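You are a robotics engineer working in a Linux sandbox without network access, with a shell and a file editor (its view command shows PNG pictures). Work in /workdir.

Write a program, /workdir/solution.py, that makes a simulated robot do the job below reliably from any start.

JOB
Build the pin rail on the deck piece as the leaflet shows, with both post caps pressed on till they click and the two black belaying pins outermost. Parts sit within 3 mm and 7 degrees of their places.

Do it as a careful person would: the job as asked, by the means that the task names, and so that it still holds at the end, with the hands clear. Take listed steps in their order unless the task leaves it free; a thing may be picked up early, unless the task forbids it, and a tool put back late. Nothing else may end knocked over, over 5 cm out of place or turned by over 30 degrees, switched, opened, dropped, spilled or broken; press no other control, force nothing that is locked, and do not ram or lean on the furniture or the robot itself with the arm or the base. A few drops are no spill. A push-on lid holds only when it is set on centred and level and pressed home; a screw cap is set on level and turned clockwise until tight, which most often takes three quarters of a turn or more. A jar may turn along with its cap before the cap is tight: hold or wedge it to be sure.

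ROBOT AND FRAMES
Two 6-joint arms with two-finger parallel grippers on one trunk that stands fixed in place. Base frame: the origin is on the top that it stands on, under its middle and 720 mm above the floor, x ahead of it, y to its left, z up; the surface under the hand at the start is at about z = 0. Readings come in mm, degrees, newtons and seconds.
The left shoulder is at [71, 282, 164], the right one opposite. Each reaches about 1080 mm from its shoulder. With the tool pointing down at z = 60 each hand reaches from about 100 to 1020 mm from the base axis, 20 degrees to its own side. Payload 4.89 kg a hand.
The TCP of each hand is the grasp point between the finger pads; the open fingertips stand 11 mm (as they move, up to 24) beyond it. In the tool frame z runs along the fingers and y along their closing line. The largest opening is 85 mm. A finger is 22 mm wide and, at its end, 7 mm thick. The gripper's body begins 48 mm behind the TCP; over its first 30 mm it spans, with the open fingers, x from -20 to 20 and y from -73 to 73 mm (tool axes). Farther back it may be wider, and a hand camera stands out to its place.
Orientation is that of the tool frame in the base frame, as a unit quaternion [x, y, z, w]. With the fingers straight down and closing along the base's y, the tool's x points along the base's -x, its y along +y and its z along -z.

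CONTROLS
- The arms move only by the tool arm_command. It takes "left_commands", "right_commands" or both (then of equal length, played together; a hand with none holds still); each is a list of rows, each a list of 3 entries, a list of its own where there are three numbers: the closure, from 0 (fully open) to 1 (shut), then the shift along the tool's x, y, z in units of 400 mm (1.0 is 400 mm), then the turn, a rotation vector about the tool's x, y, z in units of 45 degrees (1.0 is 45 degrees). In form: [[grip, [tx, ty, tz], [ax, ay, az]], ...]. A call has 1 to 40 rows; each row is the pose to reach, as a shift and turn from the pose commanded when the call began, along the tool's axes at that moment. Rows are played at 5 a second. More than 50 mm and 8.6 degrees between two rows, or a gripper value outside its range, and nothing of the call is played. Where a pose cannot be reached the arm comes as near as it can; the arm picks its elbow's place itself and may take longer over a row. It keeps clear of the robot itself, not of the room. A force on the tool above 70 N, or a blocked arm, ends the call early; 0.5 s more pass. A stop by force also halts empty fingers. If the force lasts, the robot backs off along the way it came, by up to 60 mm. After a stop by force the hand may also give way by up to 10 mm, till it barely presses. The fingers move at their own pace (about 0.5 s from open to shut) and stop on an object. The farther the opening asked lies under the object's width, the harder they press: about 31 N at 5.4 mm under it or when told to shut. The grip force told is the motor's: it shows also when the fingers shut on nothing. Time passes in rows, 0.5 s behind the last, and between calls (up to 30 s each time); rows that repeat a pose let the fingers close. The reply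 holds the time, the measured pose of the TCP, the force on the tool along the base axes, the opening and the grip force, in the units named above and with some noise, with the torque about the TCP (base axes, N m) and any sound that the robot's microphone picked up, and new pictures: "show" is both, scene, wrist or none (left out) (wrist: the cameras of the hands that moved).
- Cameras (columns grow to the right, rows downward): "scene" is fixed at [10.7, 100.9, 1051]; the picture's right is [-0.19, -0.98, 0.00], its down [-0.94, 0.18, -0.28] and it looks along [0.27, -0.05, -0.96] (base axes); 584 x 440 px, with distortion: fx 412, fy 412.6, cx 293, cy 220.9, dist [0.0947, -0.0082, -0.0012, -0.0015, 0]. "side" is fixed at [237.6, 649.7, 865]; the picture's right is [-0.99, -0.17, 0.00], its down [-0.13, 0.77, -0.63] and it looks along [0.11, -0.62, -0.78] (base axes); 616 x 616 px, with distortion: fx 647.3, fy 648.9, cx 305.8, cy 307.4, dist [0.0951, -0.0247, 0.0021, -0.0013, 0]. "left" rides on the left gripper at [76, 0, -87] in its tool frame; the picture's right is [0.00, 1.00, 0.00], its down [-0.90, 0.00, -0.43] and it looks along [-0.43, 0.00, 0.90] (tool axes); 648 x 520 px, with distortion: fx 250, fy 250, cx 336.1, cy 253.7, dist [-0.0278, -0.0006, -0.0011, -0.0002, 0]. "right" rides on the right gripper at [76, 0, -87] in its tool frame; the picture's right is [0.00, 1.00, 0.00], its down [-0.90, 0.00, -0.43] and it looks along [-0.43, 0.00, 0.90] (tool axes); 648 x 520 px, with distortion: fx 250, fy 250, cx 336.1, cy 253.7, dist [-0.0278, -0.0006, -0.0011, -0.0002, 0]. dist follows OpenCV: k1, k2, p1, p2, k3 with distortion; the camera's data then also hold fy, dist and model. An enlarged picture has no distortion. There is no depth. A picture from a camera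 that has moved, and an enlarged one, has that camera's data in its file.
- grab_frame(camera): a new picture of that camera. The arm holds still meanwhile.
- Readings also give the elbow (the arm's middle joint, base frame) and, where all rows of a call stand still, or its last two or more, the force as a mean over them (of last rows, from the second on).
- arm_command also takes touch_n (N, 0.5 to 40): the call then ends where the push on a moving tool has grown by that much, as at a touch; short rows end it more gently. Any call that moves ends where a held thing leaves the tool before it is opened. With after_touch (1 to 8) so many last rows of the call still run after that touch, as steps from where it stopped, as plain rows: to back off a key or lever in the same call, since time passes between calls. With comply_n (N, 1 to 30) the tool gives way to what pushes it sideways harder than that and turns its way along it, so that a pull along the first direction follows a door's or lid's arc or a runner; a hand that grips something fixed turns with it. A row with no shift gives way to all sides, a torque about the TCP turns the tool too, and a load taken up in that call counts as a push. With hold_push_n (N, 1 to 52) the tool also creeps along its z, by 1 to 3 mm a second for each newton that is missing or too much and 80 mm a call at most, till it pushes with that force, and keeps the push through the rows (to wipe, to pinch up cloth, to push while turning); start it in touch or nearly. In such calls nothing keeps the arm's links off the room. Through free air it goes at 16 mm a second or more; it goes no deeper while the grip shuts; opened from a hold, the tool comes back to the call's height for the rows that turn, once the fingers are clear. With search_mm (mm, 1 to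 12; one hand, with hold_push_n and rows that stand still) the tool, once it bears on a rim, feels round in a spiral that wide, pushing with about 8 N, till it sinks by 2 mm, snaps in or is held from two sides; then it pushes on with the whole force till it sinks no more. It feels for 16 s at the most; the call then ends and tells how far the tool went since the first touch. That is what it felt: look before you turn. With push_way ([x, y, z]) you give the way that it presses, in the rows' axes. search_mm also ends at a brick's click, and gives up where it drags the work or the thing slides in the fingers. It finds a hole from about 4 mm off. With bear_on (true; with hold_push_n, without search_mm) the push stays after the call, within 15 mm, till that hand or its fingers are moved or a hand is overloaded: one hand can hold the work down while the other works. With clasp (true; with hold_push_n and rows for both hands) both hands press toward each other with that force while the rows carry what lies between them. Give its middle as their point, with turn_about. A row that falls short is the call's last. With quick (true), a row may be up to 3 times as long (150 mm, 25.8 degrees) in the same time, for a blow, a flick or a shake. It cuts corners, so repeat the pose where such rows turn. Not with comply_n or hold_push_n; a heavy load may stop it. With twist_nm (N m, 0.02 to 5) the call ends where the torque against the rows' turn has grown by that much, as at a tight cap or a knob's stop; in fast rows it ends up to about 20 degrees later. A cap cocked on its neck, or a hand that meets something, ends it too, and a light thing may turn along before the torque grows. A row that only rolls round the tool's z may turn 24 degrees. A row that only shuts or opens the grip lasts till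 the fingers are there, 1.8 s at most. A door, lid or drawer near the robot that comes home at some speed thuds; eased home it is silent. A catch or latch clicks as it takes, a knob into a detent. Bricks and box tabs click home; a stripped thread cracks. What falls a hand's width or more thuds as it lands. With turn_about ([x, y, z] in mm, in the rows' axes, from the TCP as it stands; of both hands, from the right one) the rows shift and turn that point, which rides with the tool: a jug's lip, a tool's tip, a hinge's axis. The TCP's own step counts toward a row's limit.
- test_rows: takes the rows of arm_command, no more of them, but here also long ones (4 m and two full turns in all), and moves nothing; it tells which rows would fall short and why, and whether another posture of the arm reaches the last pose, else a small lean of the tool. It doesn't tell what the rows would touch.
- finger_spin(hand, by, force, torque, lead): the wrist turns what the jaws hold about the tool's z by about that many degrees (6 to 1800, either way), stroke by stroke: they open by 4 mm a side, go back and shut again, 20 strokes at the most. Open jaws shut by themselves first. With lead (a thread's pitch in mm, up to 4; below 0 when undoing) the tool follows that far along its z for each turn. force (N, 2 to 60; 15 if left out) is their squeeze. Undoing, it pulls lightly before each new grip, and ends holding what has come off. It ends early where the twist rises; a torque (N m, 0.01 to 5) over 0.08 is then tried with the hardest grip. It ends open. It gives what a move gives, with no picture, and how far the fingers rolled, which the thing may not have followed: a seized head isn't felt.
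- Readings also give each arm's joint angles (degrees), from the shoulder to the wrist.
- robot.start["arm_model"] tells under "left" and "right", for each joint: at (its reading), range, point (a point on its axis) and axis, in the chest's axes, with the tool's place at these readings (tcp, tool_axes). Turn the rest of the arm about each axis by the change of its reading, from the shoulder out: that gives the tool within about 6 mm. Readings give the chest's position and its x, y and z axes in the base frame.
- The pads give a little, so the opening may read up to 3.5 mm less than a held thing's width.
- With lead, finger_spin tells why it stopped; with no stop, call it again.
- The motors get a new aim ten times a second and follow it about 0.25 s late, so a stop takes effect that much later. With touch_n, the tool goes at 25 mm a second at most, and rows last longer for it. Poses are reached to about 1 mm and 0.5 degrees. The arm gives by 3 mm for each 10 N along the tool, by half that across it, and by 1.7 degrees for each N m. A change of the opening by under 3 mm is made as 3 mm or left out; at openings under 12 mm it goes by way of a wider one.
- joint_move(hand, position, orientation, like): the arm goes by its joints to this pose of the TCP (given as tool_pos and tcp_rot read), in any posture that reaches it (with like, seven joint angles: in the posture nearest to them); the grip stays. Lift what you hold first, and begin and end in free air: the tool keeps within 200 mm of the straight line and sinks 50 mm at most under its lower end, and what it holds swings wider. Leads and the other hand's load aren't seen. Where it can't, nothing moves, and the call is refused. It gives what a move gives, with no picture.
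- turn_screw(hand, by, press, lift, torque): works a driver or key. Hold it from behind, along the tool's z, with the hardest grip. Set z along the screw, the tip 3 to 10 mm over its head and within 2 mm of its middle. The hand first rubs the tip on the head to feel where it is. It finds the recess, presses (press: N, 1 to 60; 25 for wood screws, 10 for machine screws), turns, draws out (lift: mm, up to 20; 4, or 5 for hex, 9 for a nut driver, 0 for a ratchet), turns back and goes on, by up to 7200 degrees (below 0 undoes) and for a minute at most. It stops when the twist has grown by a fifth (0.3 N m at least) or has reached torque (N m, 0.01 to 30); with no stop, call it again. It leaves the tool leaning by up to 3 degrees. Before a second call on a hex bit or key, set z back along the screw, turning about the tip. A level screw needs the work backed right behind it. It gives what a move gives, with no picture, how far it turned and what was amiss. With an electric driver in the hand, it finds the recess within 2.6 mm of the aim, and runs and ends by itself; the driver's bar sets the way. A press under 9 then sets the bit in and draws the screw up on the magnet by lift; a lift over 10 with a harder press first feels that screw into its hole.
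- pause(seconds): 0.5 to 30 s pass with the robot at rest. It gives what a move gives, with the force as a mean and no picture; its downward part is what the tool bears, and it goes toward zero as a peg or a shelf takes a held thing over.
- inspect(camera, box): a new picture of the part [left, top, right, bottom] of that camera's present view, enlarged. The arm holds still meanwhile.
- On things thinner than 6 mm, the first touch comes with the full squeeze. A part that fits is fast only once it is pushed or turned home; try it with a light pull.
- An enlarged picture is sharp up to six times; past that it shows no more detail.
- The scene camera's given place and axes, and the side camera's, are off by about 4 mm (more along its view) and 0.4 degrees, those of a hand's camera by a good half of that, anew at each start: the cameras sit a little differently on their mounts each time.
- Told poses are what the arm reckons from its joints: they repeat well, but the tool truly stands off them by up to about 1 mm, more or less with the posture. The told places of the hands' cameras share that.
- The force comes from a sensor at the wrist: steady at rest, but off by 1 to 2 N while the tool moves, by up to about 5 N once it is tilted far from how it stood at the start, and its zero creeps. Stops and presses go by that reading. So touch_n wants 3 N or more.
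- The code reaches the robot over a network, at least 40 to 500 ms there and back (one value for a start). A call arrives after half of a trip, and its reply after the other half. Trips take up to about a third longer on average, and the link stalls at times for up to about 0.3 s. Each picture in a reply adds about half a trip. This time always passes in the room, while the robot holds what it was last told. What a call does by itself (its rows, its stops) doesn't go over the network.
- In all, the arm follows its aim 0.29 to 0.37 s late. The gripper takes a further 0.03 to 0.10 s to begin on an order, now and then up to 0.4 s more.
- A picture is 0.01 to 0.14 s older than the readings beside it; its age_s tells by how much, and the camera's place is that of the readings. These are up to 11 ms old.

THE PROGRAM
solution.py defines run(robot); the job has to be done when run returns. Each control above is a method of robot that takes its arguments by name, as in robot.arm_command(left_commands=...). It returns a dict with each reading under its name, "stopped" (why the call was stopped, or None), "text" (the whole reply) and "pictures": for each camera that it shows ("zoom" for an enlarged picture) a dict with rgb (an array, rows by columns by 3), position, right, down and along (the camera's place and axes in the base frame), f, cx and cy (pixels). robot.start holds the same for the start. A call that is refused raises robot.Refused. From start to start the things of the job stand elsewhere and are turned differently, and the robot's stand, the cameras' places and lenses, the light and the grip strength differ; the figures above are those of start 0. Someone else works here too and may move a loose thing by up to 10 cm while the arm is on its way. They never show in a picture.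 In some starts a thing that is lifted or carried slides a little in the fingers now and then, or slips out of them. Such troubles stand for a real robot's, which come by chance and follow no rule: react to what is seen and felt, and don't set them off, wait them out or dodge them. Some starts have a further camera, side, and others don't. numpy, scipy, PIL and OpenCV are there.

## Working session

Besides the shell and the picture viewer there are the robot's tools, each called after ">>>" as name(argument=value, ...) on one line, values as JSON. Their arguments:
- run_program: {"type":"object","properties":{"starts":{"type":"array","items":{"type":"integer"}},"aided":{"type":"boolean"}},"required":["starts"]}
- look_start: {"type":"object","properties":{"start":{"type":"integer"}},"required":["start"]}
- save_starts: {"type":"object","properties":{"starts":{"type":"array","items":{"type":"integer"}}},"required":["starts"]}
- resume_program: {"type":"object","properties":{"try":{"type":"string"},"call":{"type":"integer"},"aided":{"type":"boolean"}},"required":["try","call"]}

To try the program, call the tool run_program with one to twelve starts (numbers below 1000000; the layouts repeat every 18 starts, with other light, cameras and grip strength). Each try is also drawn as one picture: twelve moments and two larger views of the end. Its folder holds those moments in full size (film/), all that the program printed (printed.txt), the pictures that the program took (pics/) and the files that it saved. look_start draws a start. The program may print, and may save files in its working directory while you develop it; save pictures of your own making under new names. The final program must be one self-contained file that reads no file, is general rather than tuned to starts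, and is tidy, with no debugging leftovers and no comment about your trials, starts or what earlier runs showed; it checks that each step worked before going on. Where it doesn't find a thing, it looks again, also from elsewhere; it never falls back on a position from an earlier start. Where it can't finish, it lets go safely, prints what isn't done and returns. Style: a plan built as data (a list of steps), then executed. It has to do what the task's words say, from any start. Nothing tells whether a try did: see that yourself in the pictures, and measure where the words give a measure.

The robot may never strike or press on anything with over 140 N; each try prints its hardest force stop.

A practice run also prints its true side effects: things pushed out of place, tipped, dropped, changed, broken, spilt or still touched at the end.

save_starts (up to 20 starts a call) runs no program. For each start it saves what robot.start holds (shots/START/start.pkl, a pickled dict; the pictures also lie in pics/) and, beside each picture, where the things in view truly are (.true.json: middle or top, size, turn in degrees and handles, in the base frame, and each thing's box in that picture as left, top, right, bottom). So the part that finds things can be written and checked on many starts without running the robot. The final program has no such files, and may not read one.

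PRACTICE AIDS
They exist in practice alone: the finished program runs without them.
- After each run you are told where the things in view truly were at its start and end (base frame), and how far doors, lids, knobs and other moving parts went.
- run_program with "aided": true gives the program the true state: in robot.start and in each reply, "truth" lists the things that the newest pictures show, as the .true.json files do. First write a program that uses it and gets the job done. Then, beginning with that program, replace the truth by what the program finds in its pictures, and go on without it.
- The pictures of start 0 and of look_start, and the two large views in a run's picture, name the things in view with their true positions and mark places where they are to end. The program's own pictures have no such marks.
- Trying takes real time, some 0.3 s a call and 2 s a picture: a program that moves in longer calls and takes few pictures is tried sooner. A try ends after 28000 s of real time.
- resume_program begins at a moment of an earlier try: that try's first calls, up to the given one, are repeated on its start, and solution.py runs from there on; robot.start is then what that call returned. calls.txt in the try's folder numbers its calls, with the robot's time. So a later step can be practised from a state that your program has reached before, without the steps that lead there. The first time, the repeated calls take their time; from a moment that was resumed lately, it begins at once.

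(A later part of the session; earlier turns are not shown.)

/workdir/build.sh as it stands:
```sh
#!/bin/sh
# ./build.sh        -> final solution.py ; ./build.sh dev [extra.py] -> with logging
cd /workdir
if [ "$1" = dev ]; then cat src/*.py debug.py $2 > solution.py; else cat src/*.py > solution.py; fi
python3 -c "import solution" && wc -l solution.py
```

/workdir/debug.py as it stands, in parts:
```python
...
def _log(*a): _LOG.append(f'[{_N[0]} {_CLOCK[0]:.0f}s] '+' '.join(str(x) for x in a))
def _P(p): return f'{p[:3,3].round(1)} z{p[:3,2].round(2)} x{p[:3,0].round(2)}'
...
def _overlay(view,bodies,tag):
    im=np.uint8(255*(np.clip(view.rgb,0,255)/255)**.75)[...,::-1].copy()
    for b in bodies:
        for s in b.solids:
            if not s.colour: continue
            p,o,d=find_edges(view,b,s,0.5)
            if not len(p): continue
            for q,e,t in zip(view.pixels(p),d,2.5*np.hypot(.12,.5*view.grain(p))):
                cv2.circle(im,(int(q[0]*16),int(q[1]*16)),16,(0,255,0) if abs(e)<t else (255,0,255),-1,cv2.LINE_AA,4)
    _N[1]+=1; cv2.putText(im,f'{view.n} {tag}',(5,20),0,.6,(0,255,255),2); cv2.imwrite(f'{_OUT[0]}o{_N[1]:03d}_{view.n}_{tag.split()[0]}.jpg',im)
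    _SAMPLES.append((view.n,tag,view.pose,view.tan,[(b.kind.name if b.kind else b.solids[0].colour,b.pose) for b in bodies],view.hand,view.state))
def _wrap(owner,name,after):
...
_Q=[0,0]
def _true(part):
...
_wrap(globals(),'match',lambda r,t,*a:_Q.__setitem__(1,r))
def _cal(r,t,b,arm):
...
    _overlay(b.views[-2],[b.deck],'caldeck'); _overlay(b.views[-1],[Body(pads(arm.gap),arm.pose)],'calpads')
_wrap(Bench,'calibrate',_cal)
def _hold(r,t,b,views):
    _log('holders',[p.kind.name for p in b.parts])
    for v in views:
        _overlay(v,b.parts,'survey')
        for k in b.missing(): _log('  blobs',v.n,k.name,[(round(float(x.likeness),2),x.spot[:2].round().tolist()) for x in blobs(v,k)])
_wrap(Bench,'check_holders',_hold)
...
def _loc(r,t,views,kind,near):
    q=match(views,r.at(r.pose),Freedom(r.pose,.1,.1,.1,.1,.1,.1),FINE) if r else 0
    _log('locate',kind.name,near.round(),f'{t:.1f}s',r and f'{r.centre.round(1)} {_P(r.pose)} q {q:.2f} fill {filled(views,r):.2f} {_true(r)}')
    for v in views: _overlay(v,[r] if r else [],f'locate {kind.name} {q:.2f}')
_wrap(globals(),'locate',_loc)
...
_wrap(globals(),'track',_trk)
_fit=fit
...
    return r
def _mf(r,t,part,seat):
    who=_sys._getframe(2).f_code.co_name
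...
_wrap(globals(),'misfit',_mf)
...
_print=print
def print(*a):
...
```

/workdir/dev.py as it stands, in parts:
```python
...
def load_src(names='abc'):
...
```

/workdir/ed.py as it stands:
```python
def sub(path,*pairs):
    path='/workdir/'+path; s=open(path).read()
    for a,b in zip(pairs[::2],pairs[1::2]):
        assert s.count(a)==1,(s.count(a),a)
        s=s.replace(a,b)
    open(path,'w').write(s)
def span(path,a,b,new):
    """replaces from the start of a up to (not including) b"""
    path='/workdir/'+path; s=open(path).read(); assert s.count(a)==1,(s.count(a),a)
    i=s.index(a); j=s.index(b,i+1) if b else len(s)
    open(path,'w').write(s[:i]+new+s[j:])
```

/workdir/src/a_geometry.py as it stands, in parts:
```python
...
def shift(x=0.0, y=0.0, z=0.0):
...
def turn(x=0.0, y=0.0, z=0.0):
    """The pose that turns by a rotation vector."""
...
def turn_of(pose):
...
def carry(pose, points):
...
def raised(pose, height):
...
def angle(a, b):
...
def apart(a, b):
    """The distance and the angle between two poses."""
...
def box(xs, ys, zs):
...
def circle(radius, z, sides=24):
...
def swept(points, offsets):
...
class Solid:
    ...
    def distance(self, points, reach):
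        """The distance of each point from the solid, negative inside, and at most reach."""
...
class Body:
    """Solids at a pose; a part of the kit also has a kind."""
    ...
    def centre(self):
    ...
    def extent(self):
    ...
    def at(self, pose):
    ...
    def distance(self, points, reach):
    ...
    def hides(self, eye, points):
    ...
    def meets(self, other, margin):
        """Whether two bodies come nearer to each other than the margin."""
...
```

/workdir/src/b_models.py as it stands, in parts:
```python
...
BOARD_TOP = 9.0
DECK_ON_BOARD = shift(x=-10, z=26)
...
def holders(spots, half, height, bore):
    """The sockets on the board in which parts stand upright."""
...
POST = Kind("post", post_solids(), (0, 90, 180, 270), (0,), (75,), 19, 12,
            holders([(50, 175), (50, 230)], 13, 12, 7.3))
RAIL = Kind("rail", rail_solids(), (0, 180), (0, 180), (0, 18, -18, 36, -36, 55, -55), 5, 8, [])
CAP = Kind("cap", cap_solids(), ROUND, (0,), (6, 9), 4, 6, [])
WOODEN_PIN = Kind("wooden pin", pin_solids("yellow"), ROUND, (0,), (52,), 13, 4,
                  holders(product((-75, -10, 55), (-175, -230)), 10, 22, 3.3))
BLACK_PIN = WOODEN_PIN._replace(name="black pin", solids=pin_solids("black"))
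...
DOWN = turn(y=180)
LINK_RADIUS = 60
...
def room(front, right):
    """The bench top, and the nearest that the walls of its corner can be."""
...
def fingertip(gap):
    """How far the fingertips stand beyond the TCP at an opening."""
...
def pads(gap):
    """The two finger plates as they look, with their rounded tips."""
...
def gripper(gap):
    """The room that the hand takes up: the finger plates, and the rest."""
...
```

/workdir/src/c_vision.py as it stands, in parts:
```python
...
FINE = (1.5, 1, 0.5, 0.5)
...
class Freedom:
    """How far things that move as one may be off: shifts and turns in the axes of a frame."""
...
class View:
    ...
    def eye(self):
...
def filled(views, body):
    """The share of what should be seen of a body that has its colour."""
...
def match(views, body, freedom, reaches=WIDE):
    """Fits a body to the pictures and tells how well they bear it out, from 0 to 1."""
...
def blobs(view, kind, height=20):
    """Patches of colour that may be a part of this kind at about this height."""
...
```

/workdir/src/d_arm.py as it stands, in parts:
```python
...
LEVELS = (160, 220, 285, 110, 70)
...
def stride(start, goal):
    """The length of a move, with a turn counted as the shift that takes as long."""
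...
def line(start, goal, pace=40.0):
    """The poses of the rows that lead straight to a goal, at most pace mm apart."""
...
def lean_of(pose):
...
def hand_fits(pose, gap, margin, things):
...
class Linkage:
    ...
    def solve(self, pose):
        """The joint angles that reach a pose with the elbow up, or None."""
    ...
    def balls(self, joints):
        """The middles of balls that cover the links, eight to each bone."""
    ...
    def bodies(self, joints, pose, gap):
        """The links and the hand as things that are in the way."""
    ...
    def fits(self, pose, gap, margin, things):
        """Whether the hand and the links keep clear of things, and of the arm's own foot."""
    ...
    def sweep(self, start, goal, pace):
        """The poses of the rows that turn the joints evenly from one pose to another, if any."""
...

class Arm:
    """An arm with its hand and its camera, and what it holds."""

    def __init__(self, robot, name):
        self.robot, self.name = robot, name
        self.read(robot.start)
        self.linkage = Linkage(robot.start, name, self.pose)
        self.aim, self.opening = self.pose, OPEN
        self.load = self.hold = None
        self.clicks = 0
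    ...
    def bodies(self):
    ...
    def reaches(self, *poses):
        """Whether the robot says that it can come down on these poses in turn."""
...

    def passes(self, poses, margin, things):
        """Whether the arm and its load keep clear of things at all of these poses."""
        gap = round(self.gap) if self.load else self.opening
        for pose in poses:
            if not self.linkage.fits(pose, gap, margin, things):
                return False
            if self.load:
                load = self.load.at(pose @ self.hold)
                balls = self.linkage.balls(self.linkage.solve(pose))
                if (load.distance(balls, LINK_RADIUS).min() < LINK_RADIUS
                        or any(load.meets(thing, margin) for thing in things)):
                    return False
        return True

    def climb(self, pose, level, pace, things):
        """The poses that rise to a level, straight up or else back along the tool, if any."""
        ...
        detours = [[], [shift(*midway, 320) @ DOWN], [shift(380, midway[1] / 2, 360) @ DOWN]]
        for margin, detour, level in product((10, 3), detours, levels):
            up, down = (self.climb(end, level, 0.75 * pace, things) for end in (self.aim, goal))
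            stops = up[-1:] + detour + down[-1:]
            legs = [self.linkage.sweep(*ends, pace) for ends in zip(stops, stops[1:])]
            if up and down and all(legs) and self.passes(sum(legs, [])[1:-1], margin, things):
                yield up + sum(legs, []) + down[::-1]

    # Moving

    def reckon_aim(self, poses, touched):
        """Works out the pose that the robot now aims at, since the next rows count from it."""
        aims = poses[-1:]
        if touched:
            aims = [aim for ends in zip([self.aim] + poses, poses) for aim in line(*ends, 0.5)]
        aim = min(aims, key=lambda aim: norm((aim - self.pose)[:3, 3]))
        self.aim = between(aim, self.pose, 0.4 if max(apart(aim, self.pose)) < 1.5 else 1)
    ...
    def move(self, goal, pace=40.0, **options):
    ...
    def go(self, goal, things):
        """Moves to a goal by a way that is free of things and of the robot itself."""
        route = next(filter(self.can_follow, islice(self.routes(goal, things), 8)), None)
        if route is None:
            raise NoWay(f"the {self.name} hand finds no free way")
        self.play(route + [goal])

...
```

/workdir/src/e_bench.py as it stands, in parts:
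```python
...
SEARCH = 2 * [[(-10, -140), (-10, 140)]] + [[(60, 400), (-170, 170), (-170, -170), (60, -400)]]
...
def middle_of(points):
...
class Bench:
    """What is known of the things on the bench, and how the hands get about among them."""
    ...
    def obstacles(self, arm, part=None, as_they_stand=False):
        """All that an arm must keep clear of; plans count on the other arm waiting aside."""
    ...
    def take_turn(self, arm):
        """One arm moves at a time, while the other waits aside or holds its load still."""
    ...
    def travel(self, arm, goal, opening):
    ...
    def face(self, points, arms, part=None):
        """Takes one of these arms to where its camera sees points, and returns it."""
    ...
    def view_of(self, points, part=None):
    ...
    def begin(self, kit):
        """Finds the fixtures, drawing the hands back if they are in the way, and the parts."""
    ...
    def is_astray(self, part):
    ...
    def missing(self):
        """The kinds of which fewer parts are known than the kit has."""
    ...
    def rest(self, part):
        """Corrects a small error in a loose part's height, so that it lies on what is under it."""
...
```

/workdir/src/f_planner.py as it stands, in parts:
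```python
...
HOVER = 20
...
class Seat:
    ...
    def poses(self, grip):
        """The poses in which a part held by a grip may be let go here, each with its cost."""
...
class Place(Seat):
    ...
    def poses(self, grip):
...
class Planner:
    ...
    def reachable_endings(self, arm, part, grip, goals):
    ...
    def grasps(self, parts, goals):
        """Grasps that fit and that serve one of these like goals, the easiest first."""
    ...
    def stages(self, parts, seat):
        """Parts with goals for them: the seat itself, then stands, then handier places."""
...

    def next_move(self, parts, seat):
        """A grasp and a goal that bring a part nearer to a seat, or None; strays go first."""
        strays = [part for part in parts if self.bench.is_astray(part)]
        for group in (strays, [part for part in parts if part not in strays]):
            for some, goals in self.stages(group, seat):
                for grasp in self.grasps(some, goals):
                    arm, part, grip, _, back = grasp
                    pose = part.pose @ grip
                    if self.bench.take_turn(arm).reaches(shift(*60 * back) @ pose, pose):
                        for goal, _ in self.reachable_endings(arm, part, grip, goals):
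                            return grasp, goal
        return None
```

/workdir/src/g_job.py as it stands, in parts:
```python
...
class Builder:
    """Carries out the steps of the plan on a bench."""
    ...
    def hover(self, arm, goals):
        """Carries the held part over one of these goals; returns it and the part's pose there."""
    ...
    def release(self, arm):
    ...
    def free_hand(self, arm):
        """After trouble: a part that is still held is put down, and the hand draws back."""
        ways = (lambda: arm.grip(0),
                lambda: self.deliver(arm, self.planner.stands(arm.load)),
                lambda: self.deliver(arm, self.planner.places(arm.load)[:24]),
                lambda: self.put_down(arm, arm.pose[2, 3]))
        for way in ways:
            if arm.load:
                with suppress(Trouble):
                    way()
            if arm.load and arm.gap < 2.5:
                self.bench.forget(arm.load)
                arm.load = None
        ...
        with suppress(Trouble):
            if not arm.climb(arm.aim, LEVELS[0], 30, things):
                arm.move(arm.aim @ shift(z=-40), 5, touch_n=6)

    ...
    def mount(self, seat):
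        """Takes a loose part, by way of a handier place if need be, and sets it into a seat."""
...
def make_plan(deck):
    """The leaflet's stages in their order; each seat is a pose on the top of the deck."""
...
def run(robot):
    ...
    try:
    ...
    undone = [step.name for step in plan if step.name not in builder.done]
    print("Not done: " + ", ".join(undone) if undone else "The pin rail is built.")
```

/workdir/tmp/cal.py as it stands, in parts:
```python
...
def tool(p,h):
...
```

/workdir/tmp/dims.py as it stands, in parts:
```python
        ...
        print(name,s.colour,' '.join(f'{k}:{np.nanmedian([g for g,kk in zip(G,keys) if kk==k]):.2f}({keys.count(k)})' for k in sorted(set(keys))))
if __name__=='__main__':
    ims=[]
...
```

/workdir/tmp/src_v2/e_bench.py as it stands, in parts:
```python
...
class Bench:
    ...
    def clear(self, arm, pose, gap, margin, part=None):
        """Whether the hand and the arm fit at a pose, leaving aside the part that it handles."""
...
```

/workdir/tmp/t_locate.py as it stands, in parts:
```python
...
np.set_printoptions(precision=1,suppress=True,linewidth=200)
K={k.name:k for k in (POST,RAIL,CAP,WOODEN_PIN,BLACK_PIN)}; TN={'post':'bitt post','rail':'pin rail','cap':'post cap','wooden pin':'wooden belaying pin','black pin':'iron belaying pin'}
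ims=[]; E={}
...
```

```bash
cd /workdir && ls src && python3 - <<'E'
from ed import *
sub('debug.py','view.palette and tuple(view.palette)','view.tan')
span('debug.py','def _cal(r,t,b,arm):','_print=print','''def _cal(r,t,b,arm):
    _log('calibrated',arm.name,f'{_Q[0]:.2f}',arm.mount[:3,3],turn_of(arm.mount),'deck',b.deck.pose[:3,3],turn_of(b.deck.pose),'leaflet',b.leaflet.pose[:2,3],arm.tan)
    _overlay(b.views[-2],[b.deck],'caldeck'); _overlay(b.views[-1],[Body(pads(arm.gap),arm.pose)],'calpads')
_wrap(Bench,'calibrate',_cal)
def _hold(r,t,b,views):
    _log('holders',[p.kind.name for p in b.parts])
    for v in views:
        _overlay(v,b.parts,'survey')
        for k in b.missing(): _log('  blobs',v.n,k.name,[(round(float(x.likeness),2),x.spot[:2].round().tolist()) for x in blobs(v,k)])
_wrap(Bench,'check_holders',_hold)
_wrap(Bench,'face',lambda r,t,b,pts,*a:_log('face',r.name,f'{t:.1f}s',middle_of(pts).round(),'from',(r.pose@r.camera)[:3,3].round(),'lean',round(lean_of(r.pose))))
def _loc(r,t,views,kind,near):
    q=match(views,r.at(r.pose),Freedom(r.pose,.1,.1,.1,.1,.1,.1),FINE) if r else 0
    _log('locate',kind.name,near.round(),f'{t:.1f}s',r and f'{r.centre.round(1)} {_P(r.pose)} q {q:.2f} fill {filled(views,r):.2f} {_true(r)}')
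    for v in views: _overlay(v,[r] if r else [],f'locate {kind.name} {q:.2f}')
_wrap(globals(),'locate',_loc)
def _trk(r,t,vs,b,f,*ranges):
    name=b.kind.name if b.kind else 'deck'; tag=('held' if len(vs)==1 else 'held2') if ranges else 'track'; h=inv(vs[0].hand[0])@b.pose
    _log(tag,name,f'{t:.1f}s q {r:.2f} fill {filled(vs,b):.2f}',b.centre.round(1),_true(b),'inhand',h[:3,3],np.degrees(h[:3,2]))
    for v in vs: _overlay(v,[b],f'{tag} {name} {r:.2f}')
_wrap(globals(),'track',_trk)
_fit=fit
def fit(sights,free,*a):
    fr=_sys._getframe(1); v=sights[0][0]; before=v.pose; r=_fit(sights,free,*a)
    if fr.f_code.co_name=='sight':
        f=list(free.values())[0]; C=inv(f.frame)@before@inv(v.pose)@f.frame; first=f.spread[0]>1
        _log('sight' if first else '  rim',f'q {r:.2f}',C[:3,3],turn_of(C))
        if first: _overlay(v,[b for _,b in sights],f'sight {r:.2f}')
    return r
def _mf(r,t,part,seat):
    who=_sys._getframe(2).f_code.co_name
    if who in('measure','shows_at','lower'): _log('misfit',who,part.kind.name,np.round(r,2),f'q {_Q[1]:.2f}')
    if who=='shows_at': _overlay(_sys._getframe(2).f_locals['view'],[part],f'seated {part.kind.name} {_Q[1]:.2f}')
_wrap(globals(),'misfit',_mf)
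def _G(r): return f'{r.arm.name} tool {_P(r.part.pose@r.grip)} grip {_P(r.grip)} {span(r.part,r.grip)} {r.opening} back {r.back}'
_wrap(Planner,'next_move',lambda r,t,s,parts,seat:_log('MOVE',seat.kind.name,f'{t:.1f}s',r and ('SEAT' if r[1] is seat else type(r[1]).__name__+' '+_P(r[1].pose))+' '+_G(r[0])))
_wrap(Builder,'hover',lambda r,t,s,arm,goals:_log('hover',f'{t:.1f}s',_P(arm.pose),'lean',round(lean_of(arm.pose))))
''')
E
cat > fake.py <<'E'
"""dev only: kinematic stand-in for the robot, with seeing replaced by the truth, to exercise planner and routes"""
import sys, json, io, contextlib
from dev import *
g=load_src('abcdefg'); globals().update({k:v for k,v in g.items() if not k.startswith('__')})
np.set_printoptions(precision=1,suppress=True,linewidth=200)
KINDS={'bitt post':POST,'pin rail':RAIL,'post cap':CAP,'wooden belaying pin':WOODEN_PIN,'iron belaying pin':BLACK_PIN}
def P(p): return f'{p[:3,3].round()} z{p[:3,2].round(2)} y{p[:3,1].round(2)}'
class R:
    class Refused(Exception): pass
def play(s,poses,**o):
    for a,b in zip([s.aim]+poses,poses): assert apart(a,b)[0]<50 and apart(a,b)[1]<8.6,apart(a,b)
    s.pose=s.aim=poses[-1]; j=s.linkage.solve(s.pose); s.rowcount=getattr(s,'rowcount',0)+len(poses)
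    if j is not None: s.joints=j
    if s.load: s.load.pose=s.pose@s.hold
    else: s.gap=s.opening
Arm.play=play; Arm.can_follow=lambda s,poses:True
def world(s):
    r=R(); r.start=pickle.load(open(f'/workdir/shots/{s}/start.pkl','rb'))
    T={(t['name'],tuple(t['centre'])):t for f in glob.glob(f'/workdir/shots/{s}/pics/*.true.json') for t in json.load(open(f))['things'] if 'centre' in t}
    b=Bench(r); b.calibrate=lambda a:None; b.survey=lambda:None
    def ff(pic):
        post=max((t for t in T.values() if t['name']=='bitt post'),key=lambda t:t['centre'][1]); l=[t for t in T.values() if 'leaflet' in t['name']][0]
        board=[t for t in T.values() if 'board' in t['name']]
        c=board[0]['centre'][:2] if board else np.array(post['centre'][:2])-(50,230)
        b.board.pose=shift(*c,9); b.deck.pose=b.board.pose@DECK_ON_BOARD; b.leaflet.pose=shift(*l['centre'][:2])@turn(z=l['yaw']+90); return True
    b.find_fixtures=ff; r.grab_frame=lambda camera:r.start
    plan=make_plan(b.deck); b.begin([x.seat.kind for x in plan if x.action is Builder.mount])
    b.parts=[Body(POST.solids,h.pose,POST) for h in b.holders(POST)]+[Body(k.solids,h.pose,k) for h,k in zip(b.holders(WOODEN_PIN),[BLACK_PIN]+4*[WOODEN_PIN]+[BLACK_PIN])]
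    for t in T.values():
        k=KINDS.get(t['name'])
        if k is RAIL or k is CAP:
            p=Body(k.solids,kind=k); best=[]
            for ax in ([(1,0),(-1,0),(0,1),(0,-1)]):
                p.pose=shift(*t['centre'])@turn(z=t['yaw'])@turn(*np.array(ax)*t['tilt'])@(turn(y=90) if k is RAIL else np.eye(4))@shift(*-p.middle)
                best.append((min(x.distance(p.points,3).min() for x in (b.room[0],b.board)),p.pose))
            p.pose=max(best,key=lambda x:x[0])[1]; b.rest(p); b.parts.append(p)
    B=Builder(b); B.log=[]
    def look(arm,points): b.looks.append((middle_of(points),(arm.pose@arm.camera)[:3,3]))
    b.look=look; B.confirm=lambda a,p:None
    def pick(grasp):
        arm,part,grip,opening,back=grasp; B.planner.tried.append(part.pose@grip); pose=part.pose@grip
        B.log.append(f'{part.kind.name} {arm.name[0]} lean{lean_of(pose):.0f} d{grip[:3,2]@(grip[:3,3]*(1,1,0))+fingertip(span(part,grip)):.0f}')
        b.travel(arm,shift(*60*back)@pose,opening); arm.move(pose); arm.load,arm.hold,arm.gap,arm.opening=part,inv(grip),span(part,grip),0; arm.move(shift(*45*back)@pose)
    B.pick=pick
    def insert(arm,seat):
        part=arm.load; note=f'->{"seat" if seat.base is b.deck else "holder"} lean{lean_of(arm.pose):.0f}'
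        if B.helper or (part.kind is not RAIL and lean_of(arm.pose)>10):
            points=np.vstack([swept(part.extent,box((-8,8),(-8,8),(0,10))),seat.mouth]); look(arm,points)
            try:
                b.view_of(points,part); e=b.looks[-1][1]; hid=np.any([x.hides(e,part.points[::25]) for x in arm.bodies()+b.fixtures+[q for q in b.parts if q is not part]],0).mean()
                note+=f' help{angle(e-part.centre,b.looks[-2][1]-part.centre):.0f}/{hid:.1f}'
            except NoWay: note+=' NOHELP'
        _,pose=B.hover(arm,[seat]); arm.move(pose@inv(arm.hold)); B.log.append(note)
    B.insert=insert; B.helper=False
    def put_down(arm,depth):
        part=arm.load; arm.move(raised(arm.aim,BOARD_TOP-part.extent[:,2].min())); B.log.append(f'->place lean{lean_of(arm.pose):.0f} {(part.centre-b.board.pose[:3,3])[:2].round()}'); B.release(arm)
        z=part.pose[:3,2]; att=np.eye(4) if z[2]>.85 else turn(z=np.degrees(np.arctan2(z[1],z[0]))+np.random.randn()*4)@turn(y=90)
        part.pose=shift(*part.centre+np.random.randn(3)*2)@att@shift(*-part.middle); part.pose=raised(part.pose,BOARD_TOP+.1-part.extent[:,2].min()); see(part)
    def see(part):
        for _ in range(2): b.view_of(part.centre+circle(1.15*part.radius+45,0))
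    B.put_down=put_down; B.see=see
    def seated(part,seat,*a): part.pose=seat.pose; return True
    B.is_seated=seated
    return b,B,plan
if __name__=='__main__':
    for s in map(int,sys.argv[2:]):
        t=time.time(); b,B,plan=world(s); B.helper=sys.argv[1]=='h'
        for a in b.arms: b.face(carry(b.deck.pose,box((-70,70),(-145,145),(0,))),[a])
        for x,y in SEARCH[0]: b.view_of(b.board.pose[:3,3]+(x,y,0)+circle(200,0))
        for p in b.parts[8:]: B.see(p)
        for step in plan:
            t1=time.time()
            try: B.done[step.name]=step.action(B,step.seat); B.planner.tried.clear(); b.looks.clear()
            except Trouble as e:
                B.log.append(f'!!! {step.name}: {e}')
                if any(a.load for a in b.arms) or step.stage<3: break
            if time.time()-t1>8: B.log.append(f'({time.time()-t1:.0f}s)')
            B.log.append('|')
        print(s,f'{time.time()-t:.0f}s rows',sum(a.rowcount for a in b.arms),' '.join(B.log).replace(' lean0','').replace('wooden ','').replace('black ',''),flush=True)
E
(timeout 550 python3 fake.py n 0 1 2 3 > tmp/f1.txt 2>&1 & timeout 550 python3 fake.py n 5 6 14 17 > tmp/f2.txt 2>&1; wait); tail -n 12 tmp/f1.txt tmp/f2.txt
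```

```text
a_geometry.py
b_models.py
c_vision.py
d_arm.py
e_bench.py
f_planner.py
g_job.py
==> tmp/f1.txt <==
0 15s rows 1328 post l d24 ->seat | post l d24 ->seat | rail l lean4 d5 ->place [80.  0.] rail l d5 ->seat | cap l d24 ->seat | cap l d24 ->seat | | | pin r d24 ->seat | pin r d24 ->seat | pin r d24 ->seat | pin r d24 ->seat | pin l d24 ->seat | pin l d24 ->seat |
1 8s rows 1204 post l d24 ->seat | post l d24 ->seat | rail l d5 ->seat | cap l d24 ->seat | cap l d24 ->seat | | | pin r d24 ->seat | pin r d24 ->seat | pin r d24 ->seat | pin r d24 ->seat | pin r d24 ->seat | pin r d24 ->seat |
2 8s rows 1196 post l d24 ->seat | post l d24 ->seat | rail l lean15 d5 ->seat | cap l d24 ->seat | cap l d24 ->seat | | | pin r d24 ->seat | pin r d24 ->seat | pin r d24 ->seat | pin r d24 ->seat | pin r d24 ->seat | pin r d24 ->seat |
3 20s rows 1028 post l d24 ->seat | post l d24 ->seat | rail l d5 ->seat | cap l d24 ->seat | cap l d24 ->seat | | | pin l d24 ->seat | pin l d24 ->seat | pin l d24 ->seat | pin l d24 ->seat | pin r lean15 d24 !!! set a pin in hole 5: the hand has no room for the pin as it is held

==> tmp/f2.txt <==
5 15s rows 1349 post l d24 ->seat | post l d24 ->seat | rail l lean8 d5 ->seat | cap l d24 ->seat | cap l d5 ->place [-85. 220.] cap l lean30 d8 ->place lean39 [-45. 220.] cap l d24 ->seat | | | pin r d24 ->seat | pin r d24 ->seat | pin r d24 ->seat | pin r d24 ->seat | pin r d24 ->seat | pin r d24 ->seat |
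6 9s rows 1313 post l d24 ->seat | post l d24 ->seat | rail r lean31 d-1 ->seat | cap l d24 ->seat | cap l lean30 d8 ->place lean39 [80. 55.] cap l d24 ->seat | | | pin r d24 ->seat | pin r d24 ->seat | pin r d24 ->seat | pin r d24 ->seat | pin r d24 ->seat | pin r d24 ->seat |
14 9s rows 1256 post l d24 ->seat | post l d24 ->seat | rail l d5 ->seat | cap l d24 ->seat | cap l lean15 d23 ->seat lean15 help84/0.1 | | | pin l d24 ->seat | pin l d24 ->seat | pin l d24 ->seat | pin l d24 ->seat | pin l d24 ->seat | pin r d24 ->seat |
17 12s rows 1408 post l d24 ->seat | post l d24 ->seat | rail l lean8 d5 ->place [80.  0.] rail l d5 ->seat | cap l d24 ->seat | cap l lean15 d23 ->seat lean15 help77/0.2 | | | pin l d24 ->seat | pin l d24 ->seat | pin l d24 ->seat | pin l d24 ->seat | pin l d24 ->seat | pin l d24 ->seat |
```

```bash
cd /workdir && cat > tmp/t3.py <<'E'
import sys; sys.path.insert(0,'/workdir')
from fake import *
b,B,plan=world(3)
for a in b.arms: print(a.name,a.linkage.pivots[0], a.linkage.pivots[1])
for arm in b.arms:
  for xy in ((165,-230),(165,-175)):
    for z in (70,100,130,160,200,250,300):
        row=[]
        for yaw in (0,90,180,270):
            pose=shift(*xy,z)@turn(z=yaw)@DOWN; j=arm.linkage.solve(pose)
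            row.append('----' if j is None else f'{Body(gripper(12),pose).distance(arm.linkage.balls(j)[:16],99).min():.0f}{"y" if arm.linkage.fits(pose,12,0,[t for t in b.obstacles(arm) if not t.kind]) else "n"}')
        print(arm.name,xy,z,row)
E
python3 tmp/t3.py; grep -E 'GRIP|TRANSFER|test' runs/013_start3/log.txt | tail -22 | sed 's/  */ /g' | cut -c1-200
```

```text
right [  60.1 -420.   163.9] [  40.  -283.5  163.9]
left [ 60.1 420.  163.9] [ 25.5 286.4 163.9]
right (165, -230) 70 ['58n', '80n', '85n', '80n']
right (165, -230) 100 ['58n', '80n', '85n', '80n']
right (165, -230) 130 ['58n', '81n', '85n', '81n']
right (165, -230) 160 ['81n', '89n', '85n', '97n']
right (165, -230) 200 ['99n', '99n', '99n', '99n']
right (165, -230) 250 ['99n', '99n', '99n', '99n']
right (165, -230) 300 ['99n', '99n', '99n', '99n']
right (165, -175) 70 ['99n', '99n', '99n', '99n']
right (165, -175) 100 ['99n', '99n', '99n', '99n']
right (165, -175) 130 ['99n', '99n', '99n', '99n']
right (165, -175) 160 ['99n', '99n', '99n', '99n']
right (165, -175) 200 ['99n', '99n', '99n', '99n']
right (165, -175) 250 ['99n', '99n', '99n', '99n']
right (165, -175) 300 ['99n', '99n', '99n', '99n']
left (165, -230) 70 ['99n', '99n', '99n', '99n']
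left (165, -230) 100 ['99n', '99n', '99n', '99n']
left (165, -230) 130 ['99n', '99n', '99n', '99n']
left (165, -230) 160 ['99n', '99n', '99y', '99n']
left (165, -230) 200 ['99n', '99n', '99y', '99n']
left (165, -230) 250 ['99n', '99y', '99y', '99y']
left (165, -230) 300 ['99n', '99y', '99y', '99y']
left (165, -175) 70 ['99y', '99y', '99y', '99y']
left (165, -175) 100 ['99y', '99y', '99y', '99y']
left (165, -175) 130 ['99y', '99y', '99y', '99y']
left (165, -175) 160 ['99y', '99y', '99y', '99y']
left (165, -175) 200 ['99y', '99y', '99y', '99y']
left (165, -175) 250 ['99y', '99y', '99y', '99y']
left (165, -175) 300 ['99y', '99y', '99y', '99y']
[295 564s] test right hand would fall short: row 6, 7 (row 6: the arm would meet the robot's body; short by 62.0 mm and 0.0 degrees; no clear posture reaches the last pose from here; it 
[296 564s] test right hand would fall short: row 4, 5, 6 (row 4: the arm would meet the robot's body; short by 7.0 mm and 1.0 degrees; no clear posture reaches the last pose from here; i
[297 564s] test left hand would fall short: row 10 (row 10: the arm would meet the other arm; short by 40.0 mm and 0.0 degrees; no clear posture reaches the last pose from here; it does 
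[298 564s] test right hand would fall short: row 6, 7, 8 (row 6: the arm would meet the robot's body; short by 14.0 mm and 3.0 degrees; no clear posture reaches the last pose from here; 
[299 564s] test right hand would fall short: row 6, 7, 8 (row 6: the arm would meet the robot's body; short by 17.0 mm and 4.0 degrees; no clear posture reaches the last pose from here; 
[300 564s] test left hand would fall short: row 9, 10 (row 9: the arm would meet the other arm; short by 55.0 mm and 0.0 degrees; another posture of the arm reaches the last pose)
[301 564s] test left hand would fall short: row 10 (row 10: the arm would meet the other arm; short by 25.0 mm and 0.0 degrees; no clear posture reaches the last pose from here; it does 
[302 564s] test right hand would fall short: row 8, 9 (row 8: the arm would meet the robot's body; short by 62.0 mm and 0.0 degrees; no clear posture reaches the last pose from here; it 
[303 564s] test right hand would fall short: row 7, 8, 9 (row 7: the arm would meet the robot's body; short by 7.0 mm and 2.0 degrees; no clear posture reaches the last pose from here; i
[304 564s] test left hand would fall short: row 10 (row 10: the arm would meet the other arm; short by 34.0 mm and 0.0 degrees; no clear posture reaches the last pose from here; it does 
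[305 564s] test right hand would fall short: row 9, 10 (row 9: the arm would meet the robot's body; short by 13.0 mm and 0.0 degrees; another posture of the arm reaches the last pose)
[306 564s] test left hand would fall short: row 9, 10 (row 9: the arm would meet the other arm; short by 77.0 mm and 0.0 degrees; another posture of the arm reaches the last pose)
[307 564s] test left hand would fall short: row 9, 10 (row 9: the arm would meet the other arm; short by 77.0 mm and 0.0 degrees; another posture of the arm reaches the last pose)
[308 564s] test left hand would fall short: row 10, 11, 12, 13 (row 10: joint 6 at its end (1 is at the shoulder); short by 16.0 mm and 49.0 degrees; another posture of the arm reaches t
[310 564s] GRIP set a wooden pin in hole 4 3.8s left tool [ 168.5 -227.6 69.1] z[-0.43 -0.25 -0.87] x[ 0.75 0.43 -0.5 ] grip [ 4. 2.3 60.1] z[-0.43 -0.25 -0.87] x[ 0.75 0.43 -0.5 ] 12 32
[330 620s] GRIP set a wooden pin in hole 5 0.0s None
[336 629s] test left hand would fall short: row 10, 11, 12 (row 10: joint 6 at its end (1 is at the shoulder); short by 15.0 mm and 44.0 degrees; another posture of the arm reaches the l
[339 629s] TRANSFER set a wooden pin in hole 5 1.8s None
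[347 647s] GRIP set a wooden pin in hole 5 0.0s None
[349 647s] TRANSFER set a wooden pin in hole 5 1.3s left tool [ 332. -181. 38.9] z[ 0.12 -0.03 -0.99] x[-0.98 0.17 -0.12] grip [-20. 0. 42.6] z[0.71 0. 0.71] x[ 0.71 0. -0.71] 12 19 to [159.9 182.8 15
[372 704s] GRIP set a wooden pin in hole 5 0.1s left tool [214.8 221.1 32.4] z[-0.69 -0.5 -0.52] x[-0.45 -0.26 0.85] grip [-16.9 0. 66.3] z[ 0.5 0. -0.87] x[-0.87 0. -0.5 ] 12 32
[394 755s] GRIP set a black pin in hole 6 0.1s left tool [ 294.8 -229.8 70.3] z[-0. -0. -1.] x[-1. 0. 0.] grip [-0. 0. 61.3] z[ 0. 0. -1.] x[-1. 0. -0.] 12 32
```

```bash
cd /workdir && cat > tmp/t3.py <<'E'
import sys; sys.path.insert(0,'/workdir')
from fake import *
def why(b,arm,pose,gap,margin):
    things=b.obstacles(arm,arm.load,True); names={id(x):n for n,x in zip('floor front right board deck leaflet trunk'.split(),b.room+b.fixtures)}
    N=lambda t:names.get(id(t),t.kind.name if t.kind else 'other arm')
    out=[('hand',N(t)) for t in things if not hand_fits(pose,gap,margin,[t])]
    j=arm.linkage.solve(pose)
    if j is None: return out+['no ik']
    balls=arm.linkage.balls(j)
    out+=[('link',(8+t.distance(balls[8:],60).argmin())/8,N(t),t.distance(balls[8:],60).min().round()) for t in things if t.distance(balls[8:],60).min()<60]
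    if Body(gripper(gap),pose).distance(balls[:16],60).min()<60: out.append('foot')
    if arm.load:
        load=arm.load.at(pose@arm.hold); out+=[('load',N(t)) for t in things if load.meets(t,margin)]
        if load.distance(balls,60).min()<60: out.append('load-links')
    return out,j.round()
if __name__=='__main__':
  b,B,plan=world(3)
  for step in plan:
    try: B.done[step.name]=step.action(B,step.seat); B.planner.tried.clear(); b.looks.clear()
    except Trouble as e:
        arm=b.arm; print(arm.name,P(arm.pose))
        for z in range(0,200,20): print(z,why(b,arm,raised(arm.pose,z),12,-1))
        break
  print(B.log)
  arm=b.arms[0]; arm.load=None
  for p in ((165,-230),(165,-175),(215,-280),(230,-230),(230,-175)): print(p,why(b,arm,shift(*p,130)@DOWN,12,0))
E
python3 tmp/t3.py
```

```text
right [ 168. -231.  117.] z[-0.2  0.1 -1. ] y[0.5 0.9 0. ]
0 ([], array([  8., -44.,   0., 149.,  92.,  81.,  37.]))
20 ([], array([  8., -45.,   0., 146.,  89.,  81.,  37.]))
40 ([], array([  8., -46.,   0., 143.,  85.,  81.,  37.]))
60 ([], array([  8., -46.,   0., 140.,  82.,  81.,  37.]))
80 ([], array([  8., -47.,   0., 137.,  79.,  81.,  37.]))
100 ([], array([  8., -46.,   0., 134.,  76.,  81.,  37.]))
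120 ([], array([  8., -46.,   0., 131.,  73.,  81.,  37.]))
140 ([], array([  8., -46.,   0., 128.,  70.,  81.,  37.]))
160 ([], array([  8., -45.,   0., 125.,  68.,  81.,  37.]))
180 ([], array([  8., -45.,   0., 122.,  65.,  81.,  37.]))
['post l lean0 d24', '->seat lean0', 'post l lean0 d24', '->seat lean0', 'rail l lean0 d5', '->seat lean0', 'cap l lean0 d24', '->seat lean0', 'cap l lean0 d24', '->seat lean0', 'black pin l lean0 d24', '->seat lean0', 'wooden pin l lean0 d24', '->seat lean0', 'wooden pin l lean0 d24', '->seat lean0', 'wooden pin l lean0 d24', '->seat lean0', 'wooden pin r lean15 d24']
(165, -230) ([('link', np.float64(3.875), 'right', np.float64(-20.0)), 'foot'], array([ 23., -47.,   0., 149., 102.,  90.,  23.]))
(165, -175) ([('link', np.float64(3.875), 'right', np.float64(-38.0))], array([ 37., -33.,   0., 145., 112.,  90.,  37.]))
(215, -280) (['foot'], array([  2., -50.,   0., 150.,  99.,  90.,   2.]))
(230, -230) ([('link', np.float64(3.875), 'right', np.float64(31.0))], array([ 16., -36.,   0., 146., 110.,  90.,  17.]))
(230, -175) ([('link', np.float64(3.875), 'right', np.float64(13.0))], array([ 29., -26.,   0., 142., 116.,  90.,  29.]))
```

```bash
cd /workdir && python3 - <<'E'
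from ed import *
span('src/d_arm.py','    def passes(self, poses, margin, things):','    # Moving','''    def passage(self, things):
        if self.load:
            return Passage(self.linkage, things, round(self.gap), self.load.at(self.hold))
        return Passage(self.linkage, things, self.opening)

''')
sub('src/d_arm.py','''class Arm:
''','''class Passage:
    """The free ways among things for a hand with a gap, and with a load at a pose in it."""

    def __init__(self, linkage, things, gap, load=None):
        self.linkage, self.things, self.gap, self.load = linkage, things, gap, load
        self.corners = np.vstack([Body(gripper(0)).corners] + ([load.extent] if load else []))
        self.levels, self.pace = (sorted(LEVELS), 20) if load else (LEVELS, 40)

    def allows(self, poses, margin):
        for pose in poses:
            if not self.linkage.fits(pose, self.gap, margin, self.things):
                return False
            if self.load:
                load = self.load.at(pose @ self.load.pose)
                balls = self.linkage.balls(self.linkage.solve(pose))
                if (load.distance(balls, LINK_RADIUS).min() < LINK_RADIUS
                        or any(load.meets(thing, margin) for thing in self.things)):
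                    return False
        return True

    def climbs(self, pose):
        """The ways up to each level that has one: straight, or first back along the tool."""
        for level in self.levels:
            for back in (0, 40, 80):
                bend = pose @ shift(z=-back)
                top = raised(bend, max(0, level - carry(bend, self.corners)[:, 2].min()))
                poses = line(pose, bend, 0.75 * self.pace) + line(bend, top, 0.75 * self.pace)
                if self.allows([each for each in poses if stride(pose, each) > 5], -1):
                    yield poses
                    break

    def routes(self, start, goal):
        """The ways that go up, across and down; a load goes as low as it can, and slowly."""
        ups, downs = list(self.climbs(start)), list(self.climbs(goal))
        pairs = [(ups[min(k, len(ups) - 1)], downs[min(k, len(downs) - 1)])
                 for k in range(max(len(ups), len(downs))) if ups and downs]
        x, y = (start + goal)[:2, 3] / 2
        detours = [[], [shift(x, y, 320) @ DOWN], [shift(380, y / 2, 360) @ DOWN]]
        for margin, detour, (up, down) in product((10, 3), detours, pairs):
            stops = [up[-1], *detour, down[-1]]
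            legs = [self.linkage.sweep(*ends, self.pace) for ends in zip(stops, stops[1:])]
            if all(legs) and self.allows(sum(legs, [])[1:-1], margin):
                yield up + sum(legs, []) + down[::-1]


class Arm:
''','''        route = next(filter(self.can_follow, islice(self.routes(goal, things), 8)), None)
''','''        routes = self.passage(things).routes(self.aim, goal)
        route = next(filter(self.can_follow, islice(routes, 8)), None)
''')
span('src/f_planner.py','    def next_move(self, parts, seat):',None,'''    def goal_for(self, grasp, goals):
        """A goal to which the arm can take a part by a grasp, all the way, or None."""
        arm, part, grip, opening, back = grasp
        things, before = self.bench.obstacles(arm, part), shift(*60 * back) @ part.pose @ grip
        empty = Passage(arm.linkage, things, opening)
        loaded = Passage(arm.linkage, things, span(part, grip), part.at(inv(grip)))
        if (self.bench.take_turn(arm).reaches(before, part.pose @ grip)
                and any(empty.routes(arm.aim, before))):
            for goal, pose in self.reachable_endings(arm, part, grip, goals):
                if any(loaded.routes(before, raised(pose @ grip, goal.entry + HOVER))):
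                    return goal
        return None

    def next_move(self, parts, seat):
        """A grasp and a goal that bring a part nearer to a seat, or None; strays go first."""
        strays = [part for part in parts if self.bench.is_astray(part)]
        for group in (strays, [part for part in parts if part not in strays]):
            for some, goals in self.stages(group, seat):
                for grasp in self.grasps(some, goals):
                    if goal := self.goal_for(grasp, goals):
                        return grasp, goal
        return None


''')
sub('src/g_job.py','if not arm.climb(arm.aim, LEVELS[0], 30, things):','if not any(arm.passage(things).climbs(arm.aim)):')
sub('fake.py',"d{grip[:3,2]@(grip[:3,3]*(1,1,0))+fingertip(span(part,grip)):.0f}","low{Body(gripper(span(part,grip)),pose).extent[:,2].min()-part.centre[2]:.0f}")
E
(timeout 550 python3 fake.py h 0 1 2 3 4 7 8 9 10 > tmp/f1.txt 2>&1 & timeout 550 python3 fake.py h 5 6 11 12 13 14 15 16 17 > tmp/f2.txt 2>&1; wait); cat tmp/f1.txt tmp/f2.txt | sed 's/ low5 / /g; s/ low9 / /g; s/ low8 / /g;s/ low-10 / /g; s/->seat //g; s/help//g'
```

```text
0 33s rows 1946 post l 89/0.0 | post l 89/0.0 | rail l lean4 low-7 ->place [80.  0.] rail l low-5 77/0.1 | cap l 93/0.1 | cap l low-11 91/0.1 | | | pin r 88/0.1 | pin r 88/0.1 | pin r 65/0.1 | pin r 65/0.1 | pin l 65/0.1 | pin l 63/0.5 |
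1 26s rows 1872 post l 89/0.0 | post l 89/0.0 | rail l low-5 62/0.1 | cap l 93/0.1 | cap l 93/0.1 | | | pin r 88/0.1 | pin r 88/0.1 | pin r 88/0.1 | pin r 88/0.1 | pin r 65/0.1 | pin r 65/0.1 |
2 27s rows 1864 post l 89/0.0 | post l 89/0.0 | rail l lean15 62/0.1 | cap l 93/0.1 | cap l 93/0.1 | | | pin r 88/0.1 | pin r 88/0.1 | pin r 88/0.1 | pin r 88/0.1 | pin r 65/0.1 | pin r 65/0.1 |
3 62s rows 1953 post l 89/0.0 | post l 89/0.0 | rail l low-5 62/0.1 | cap l 93/0.1 | cap l 90/0.1 | | | pin l 85/0.3 | pin l 85/0.3 | pin l 88/0.1 | pin l 85/0.3 | pin l lean15 low6 lean15 75/0.0 | pin l 85/0.3 (33s) |
4 27s rows 1782 post l 89/0.0 | post l 89/0.0 | rail l lean6 low-7 77/0.1 | cap l 93/0.2 | cap l low-11 91/0.1 | | | pin r 88/0.1 | pin r 88/0.1 | pin r 65/0.1 | pin r 65/0.1 | pin l 65/0.1 | pin l 85/0.3 |
7 53s rows 2008 post l 89/0.0 | post l 89/0.0 | rail l low-3 65/0.1 | cap l 93/0.1 | cap l low-3 ->place [-45. 220.] cap l lean21 low-9 ->place lean54 [ 80. -55.] cap l 89/0.4 (25s) | | | pin l 85/0.3 | pin l 65/0.1 | pin l 63/0.5 | pin l 62/0.6 | pin l 62/0.6 | pin r 65/0.1 |
8 28s rows 1818 post l 89/0.0 | post l 89/0.0 | rail l lean7 low-7 63/0.1 | cap l 90/0.2 | cap l lean15 lean15 77/0.1 | | | pin r 88/0.1 | pin r 88/0.1 | pin r 65/0.1 | pin r 65/0.1 | pin l 65/0.1 | pin l 85/0.3 |
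9 28s rows 1823 post l 89/0.0 | post l 89/0.0 | rail l low-5 62/0.1 | cap l 93/0.1 | cap l low-11 91/0.1 | | | pin r 88/0.1 | pin r 88/0.1 | pin r 65/0.1 | pin r 65/0.1 | pin l 65/0.1 | pin l 85/0.3 |
10 28s rows 1773 post l 89/0.0 | post l 89/0.0 | rail l lean8 low-8 62/0.1 | cap l 93/0.1 | cap l low-8 30/0.2 | | | pin l 85/0.3 | pin l 65/0.1 | pin l 62/0.5 | pin l 62/0.6 | pin l 62/0.6 | pin r 65/0.1 |
5 36s rows 1998 post l 89/0.0 | post l 89/0.0 | rail l lean8 low-8 77/0.1 | cap l 93/0.1 | cap l low-3 ->place [-85. 220.] cap l lean30 low-8 ->place lean39 [-45. 220.] cap l 93/0.1 (12s) | | | pin r 88/0.1 | pin r 88/0.1 | pin r 88/0.1 | pin r 88/0.1 | pin r 65/0.1 | pin r 65/0.1 |
6 34s rows 1935 post l 89/0.0 | post l 89/0.0 | rail r lean31 low-9 62/0.0 | cap l 93/0.1 | cap l lean30 low-8 ->place lean39 [80. 55.] cap l 93/0.1 | | | pin r 88/0.1 | pin r 88/0.1 | pin r 65/0.1 | pin r 65/0.1 | pin r 65/0.1 | pin r 65/0.1 |
11 28s rows 1858 post l 89/0.0 | post l 89/0.0 | rail l low-5 62/0.1 | cap l 93/0.1 | cap l 93/0.1 | | | pin r 88/0.1 | pin r 88/0.1 | pin r 65/0.1 | pin r 65/0.1 | pin l 65/0.1 | pin l 85/0.3 |
12 29s rows 1805 post l 89/0.0 | post l 89/0.0 | rail l lean7 low-7 60/0.2 | cap l 93/0.1 | cap l 91/0.2 | | | pin r 88/0.1 | pin r 88/0.1 | pin r 65/0.1 | pin r 65/0.1 | pin r 65/0.1 | pin r 65/0.1 |
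13 32s rows 1835 post l 89/0.0 | post l 89/0.0 | rail l lean7 low-7 72/0.1 | cap l 93/0.1 | cap l 93/0.1 | | | pin l 85/0.3 | pin r 65/0.1 | pin l 85/0.3 | pin l 85/0.3 | pin l 85/0.3 | pin r 65/0.1 |
14 29s rows 1862 post l 89/0.0 | post l 89/0.0 | rail l low-5 62/0.1 | cap l 93/0.1 | cap l lean15 lean15 84/0.1 | | | pin l 85/0.3 | pin l 65/0.1 | pin l 63/0.5 | pin l 62/0.6 | pin l 62/0.6 | pin r 65/0.1 |
15 37s rows 2005 post l 89/0.0 | post l 89/0.0 | rail l low-5 77/0.1 | cap l low-11 91/0.1 | cap l lean15 lean15 80/0.0 | | | pin l 85/0.3 | pin r 65/0.1 | pin l 85/0.3 | pin l 85/0.3 | pin l 85/0.3 | pin r 65/0.1 |
16 34s rows 1906 post l 89/0.0 | post l 89/0.0 | rail l low-5 62/0.1 | cap l 93/0.1 | cap l lean15 lean15 39/0.1 | | | pin l 85/0.3 | pin r 65/0.1 | pin l 85/0.3 | pin l 85/0.3 | pin l 85/0.3 | pin r 65/0.1 |
17 72s rows 2126 post l 89/0.0 | post l 89/0.0 | rail l lean7 low-4 ->place [80.  0.] rail l low-5 62/0.1 (49s) | cap l 90/0.1 | cap l lean15 lean15 77/0.2 | | | pin l 85/0.3 | pin l 85/0.3 | pin l 88/0.1 | pin l 85/0.3 | pin l 85/0.3 | pin l 65/0.1 |
```

```bash
cd /workdir && ./build.sh dev
```

```text
1969 solution.py
```

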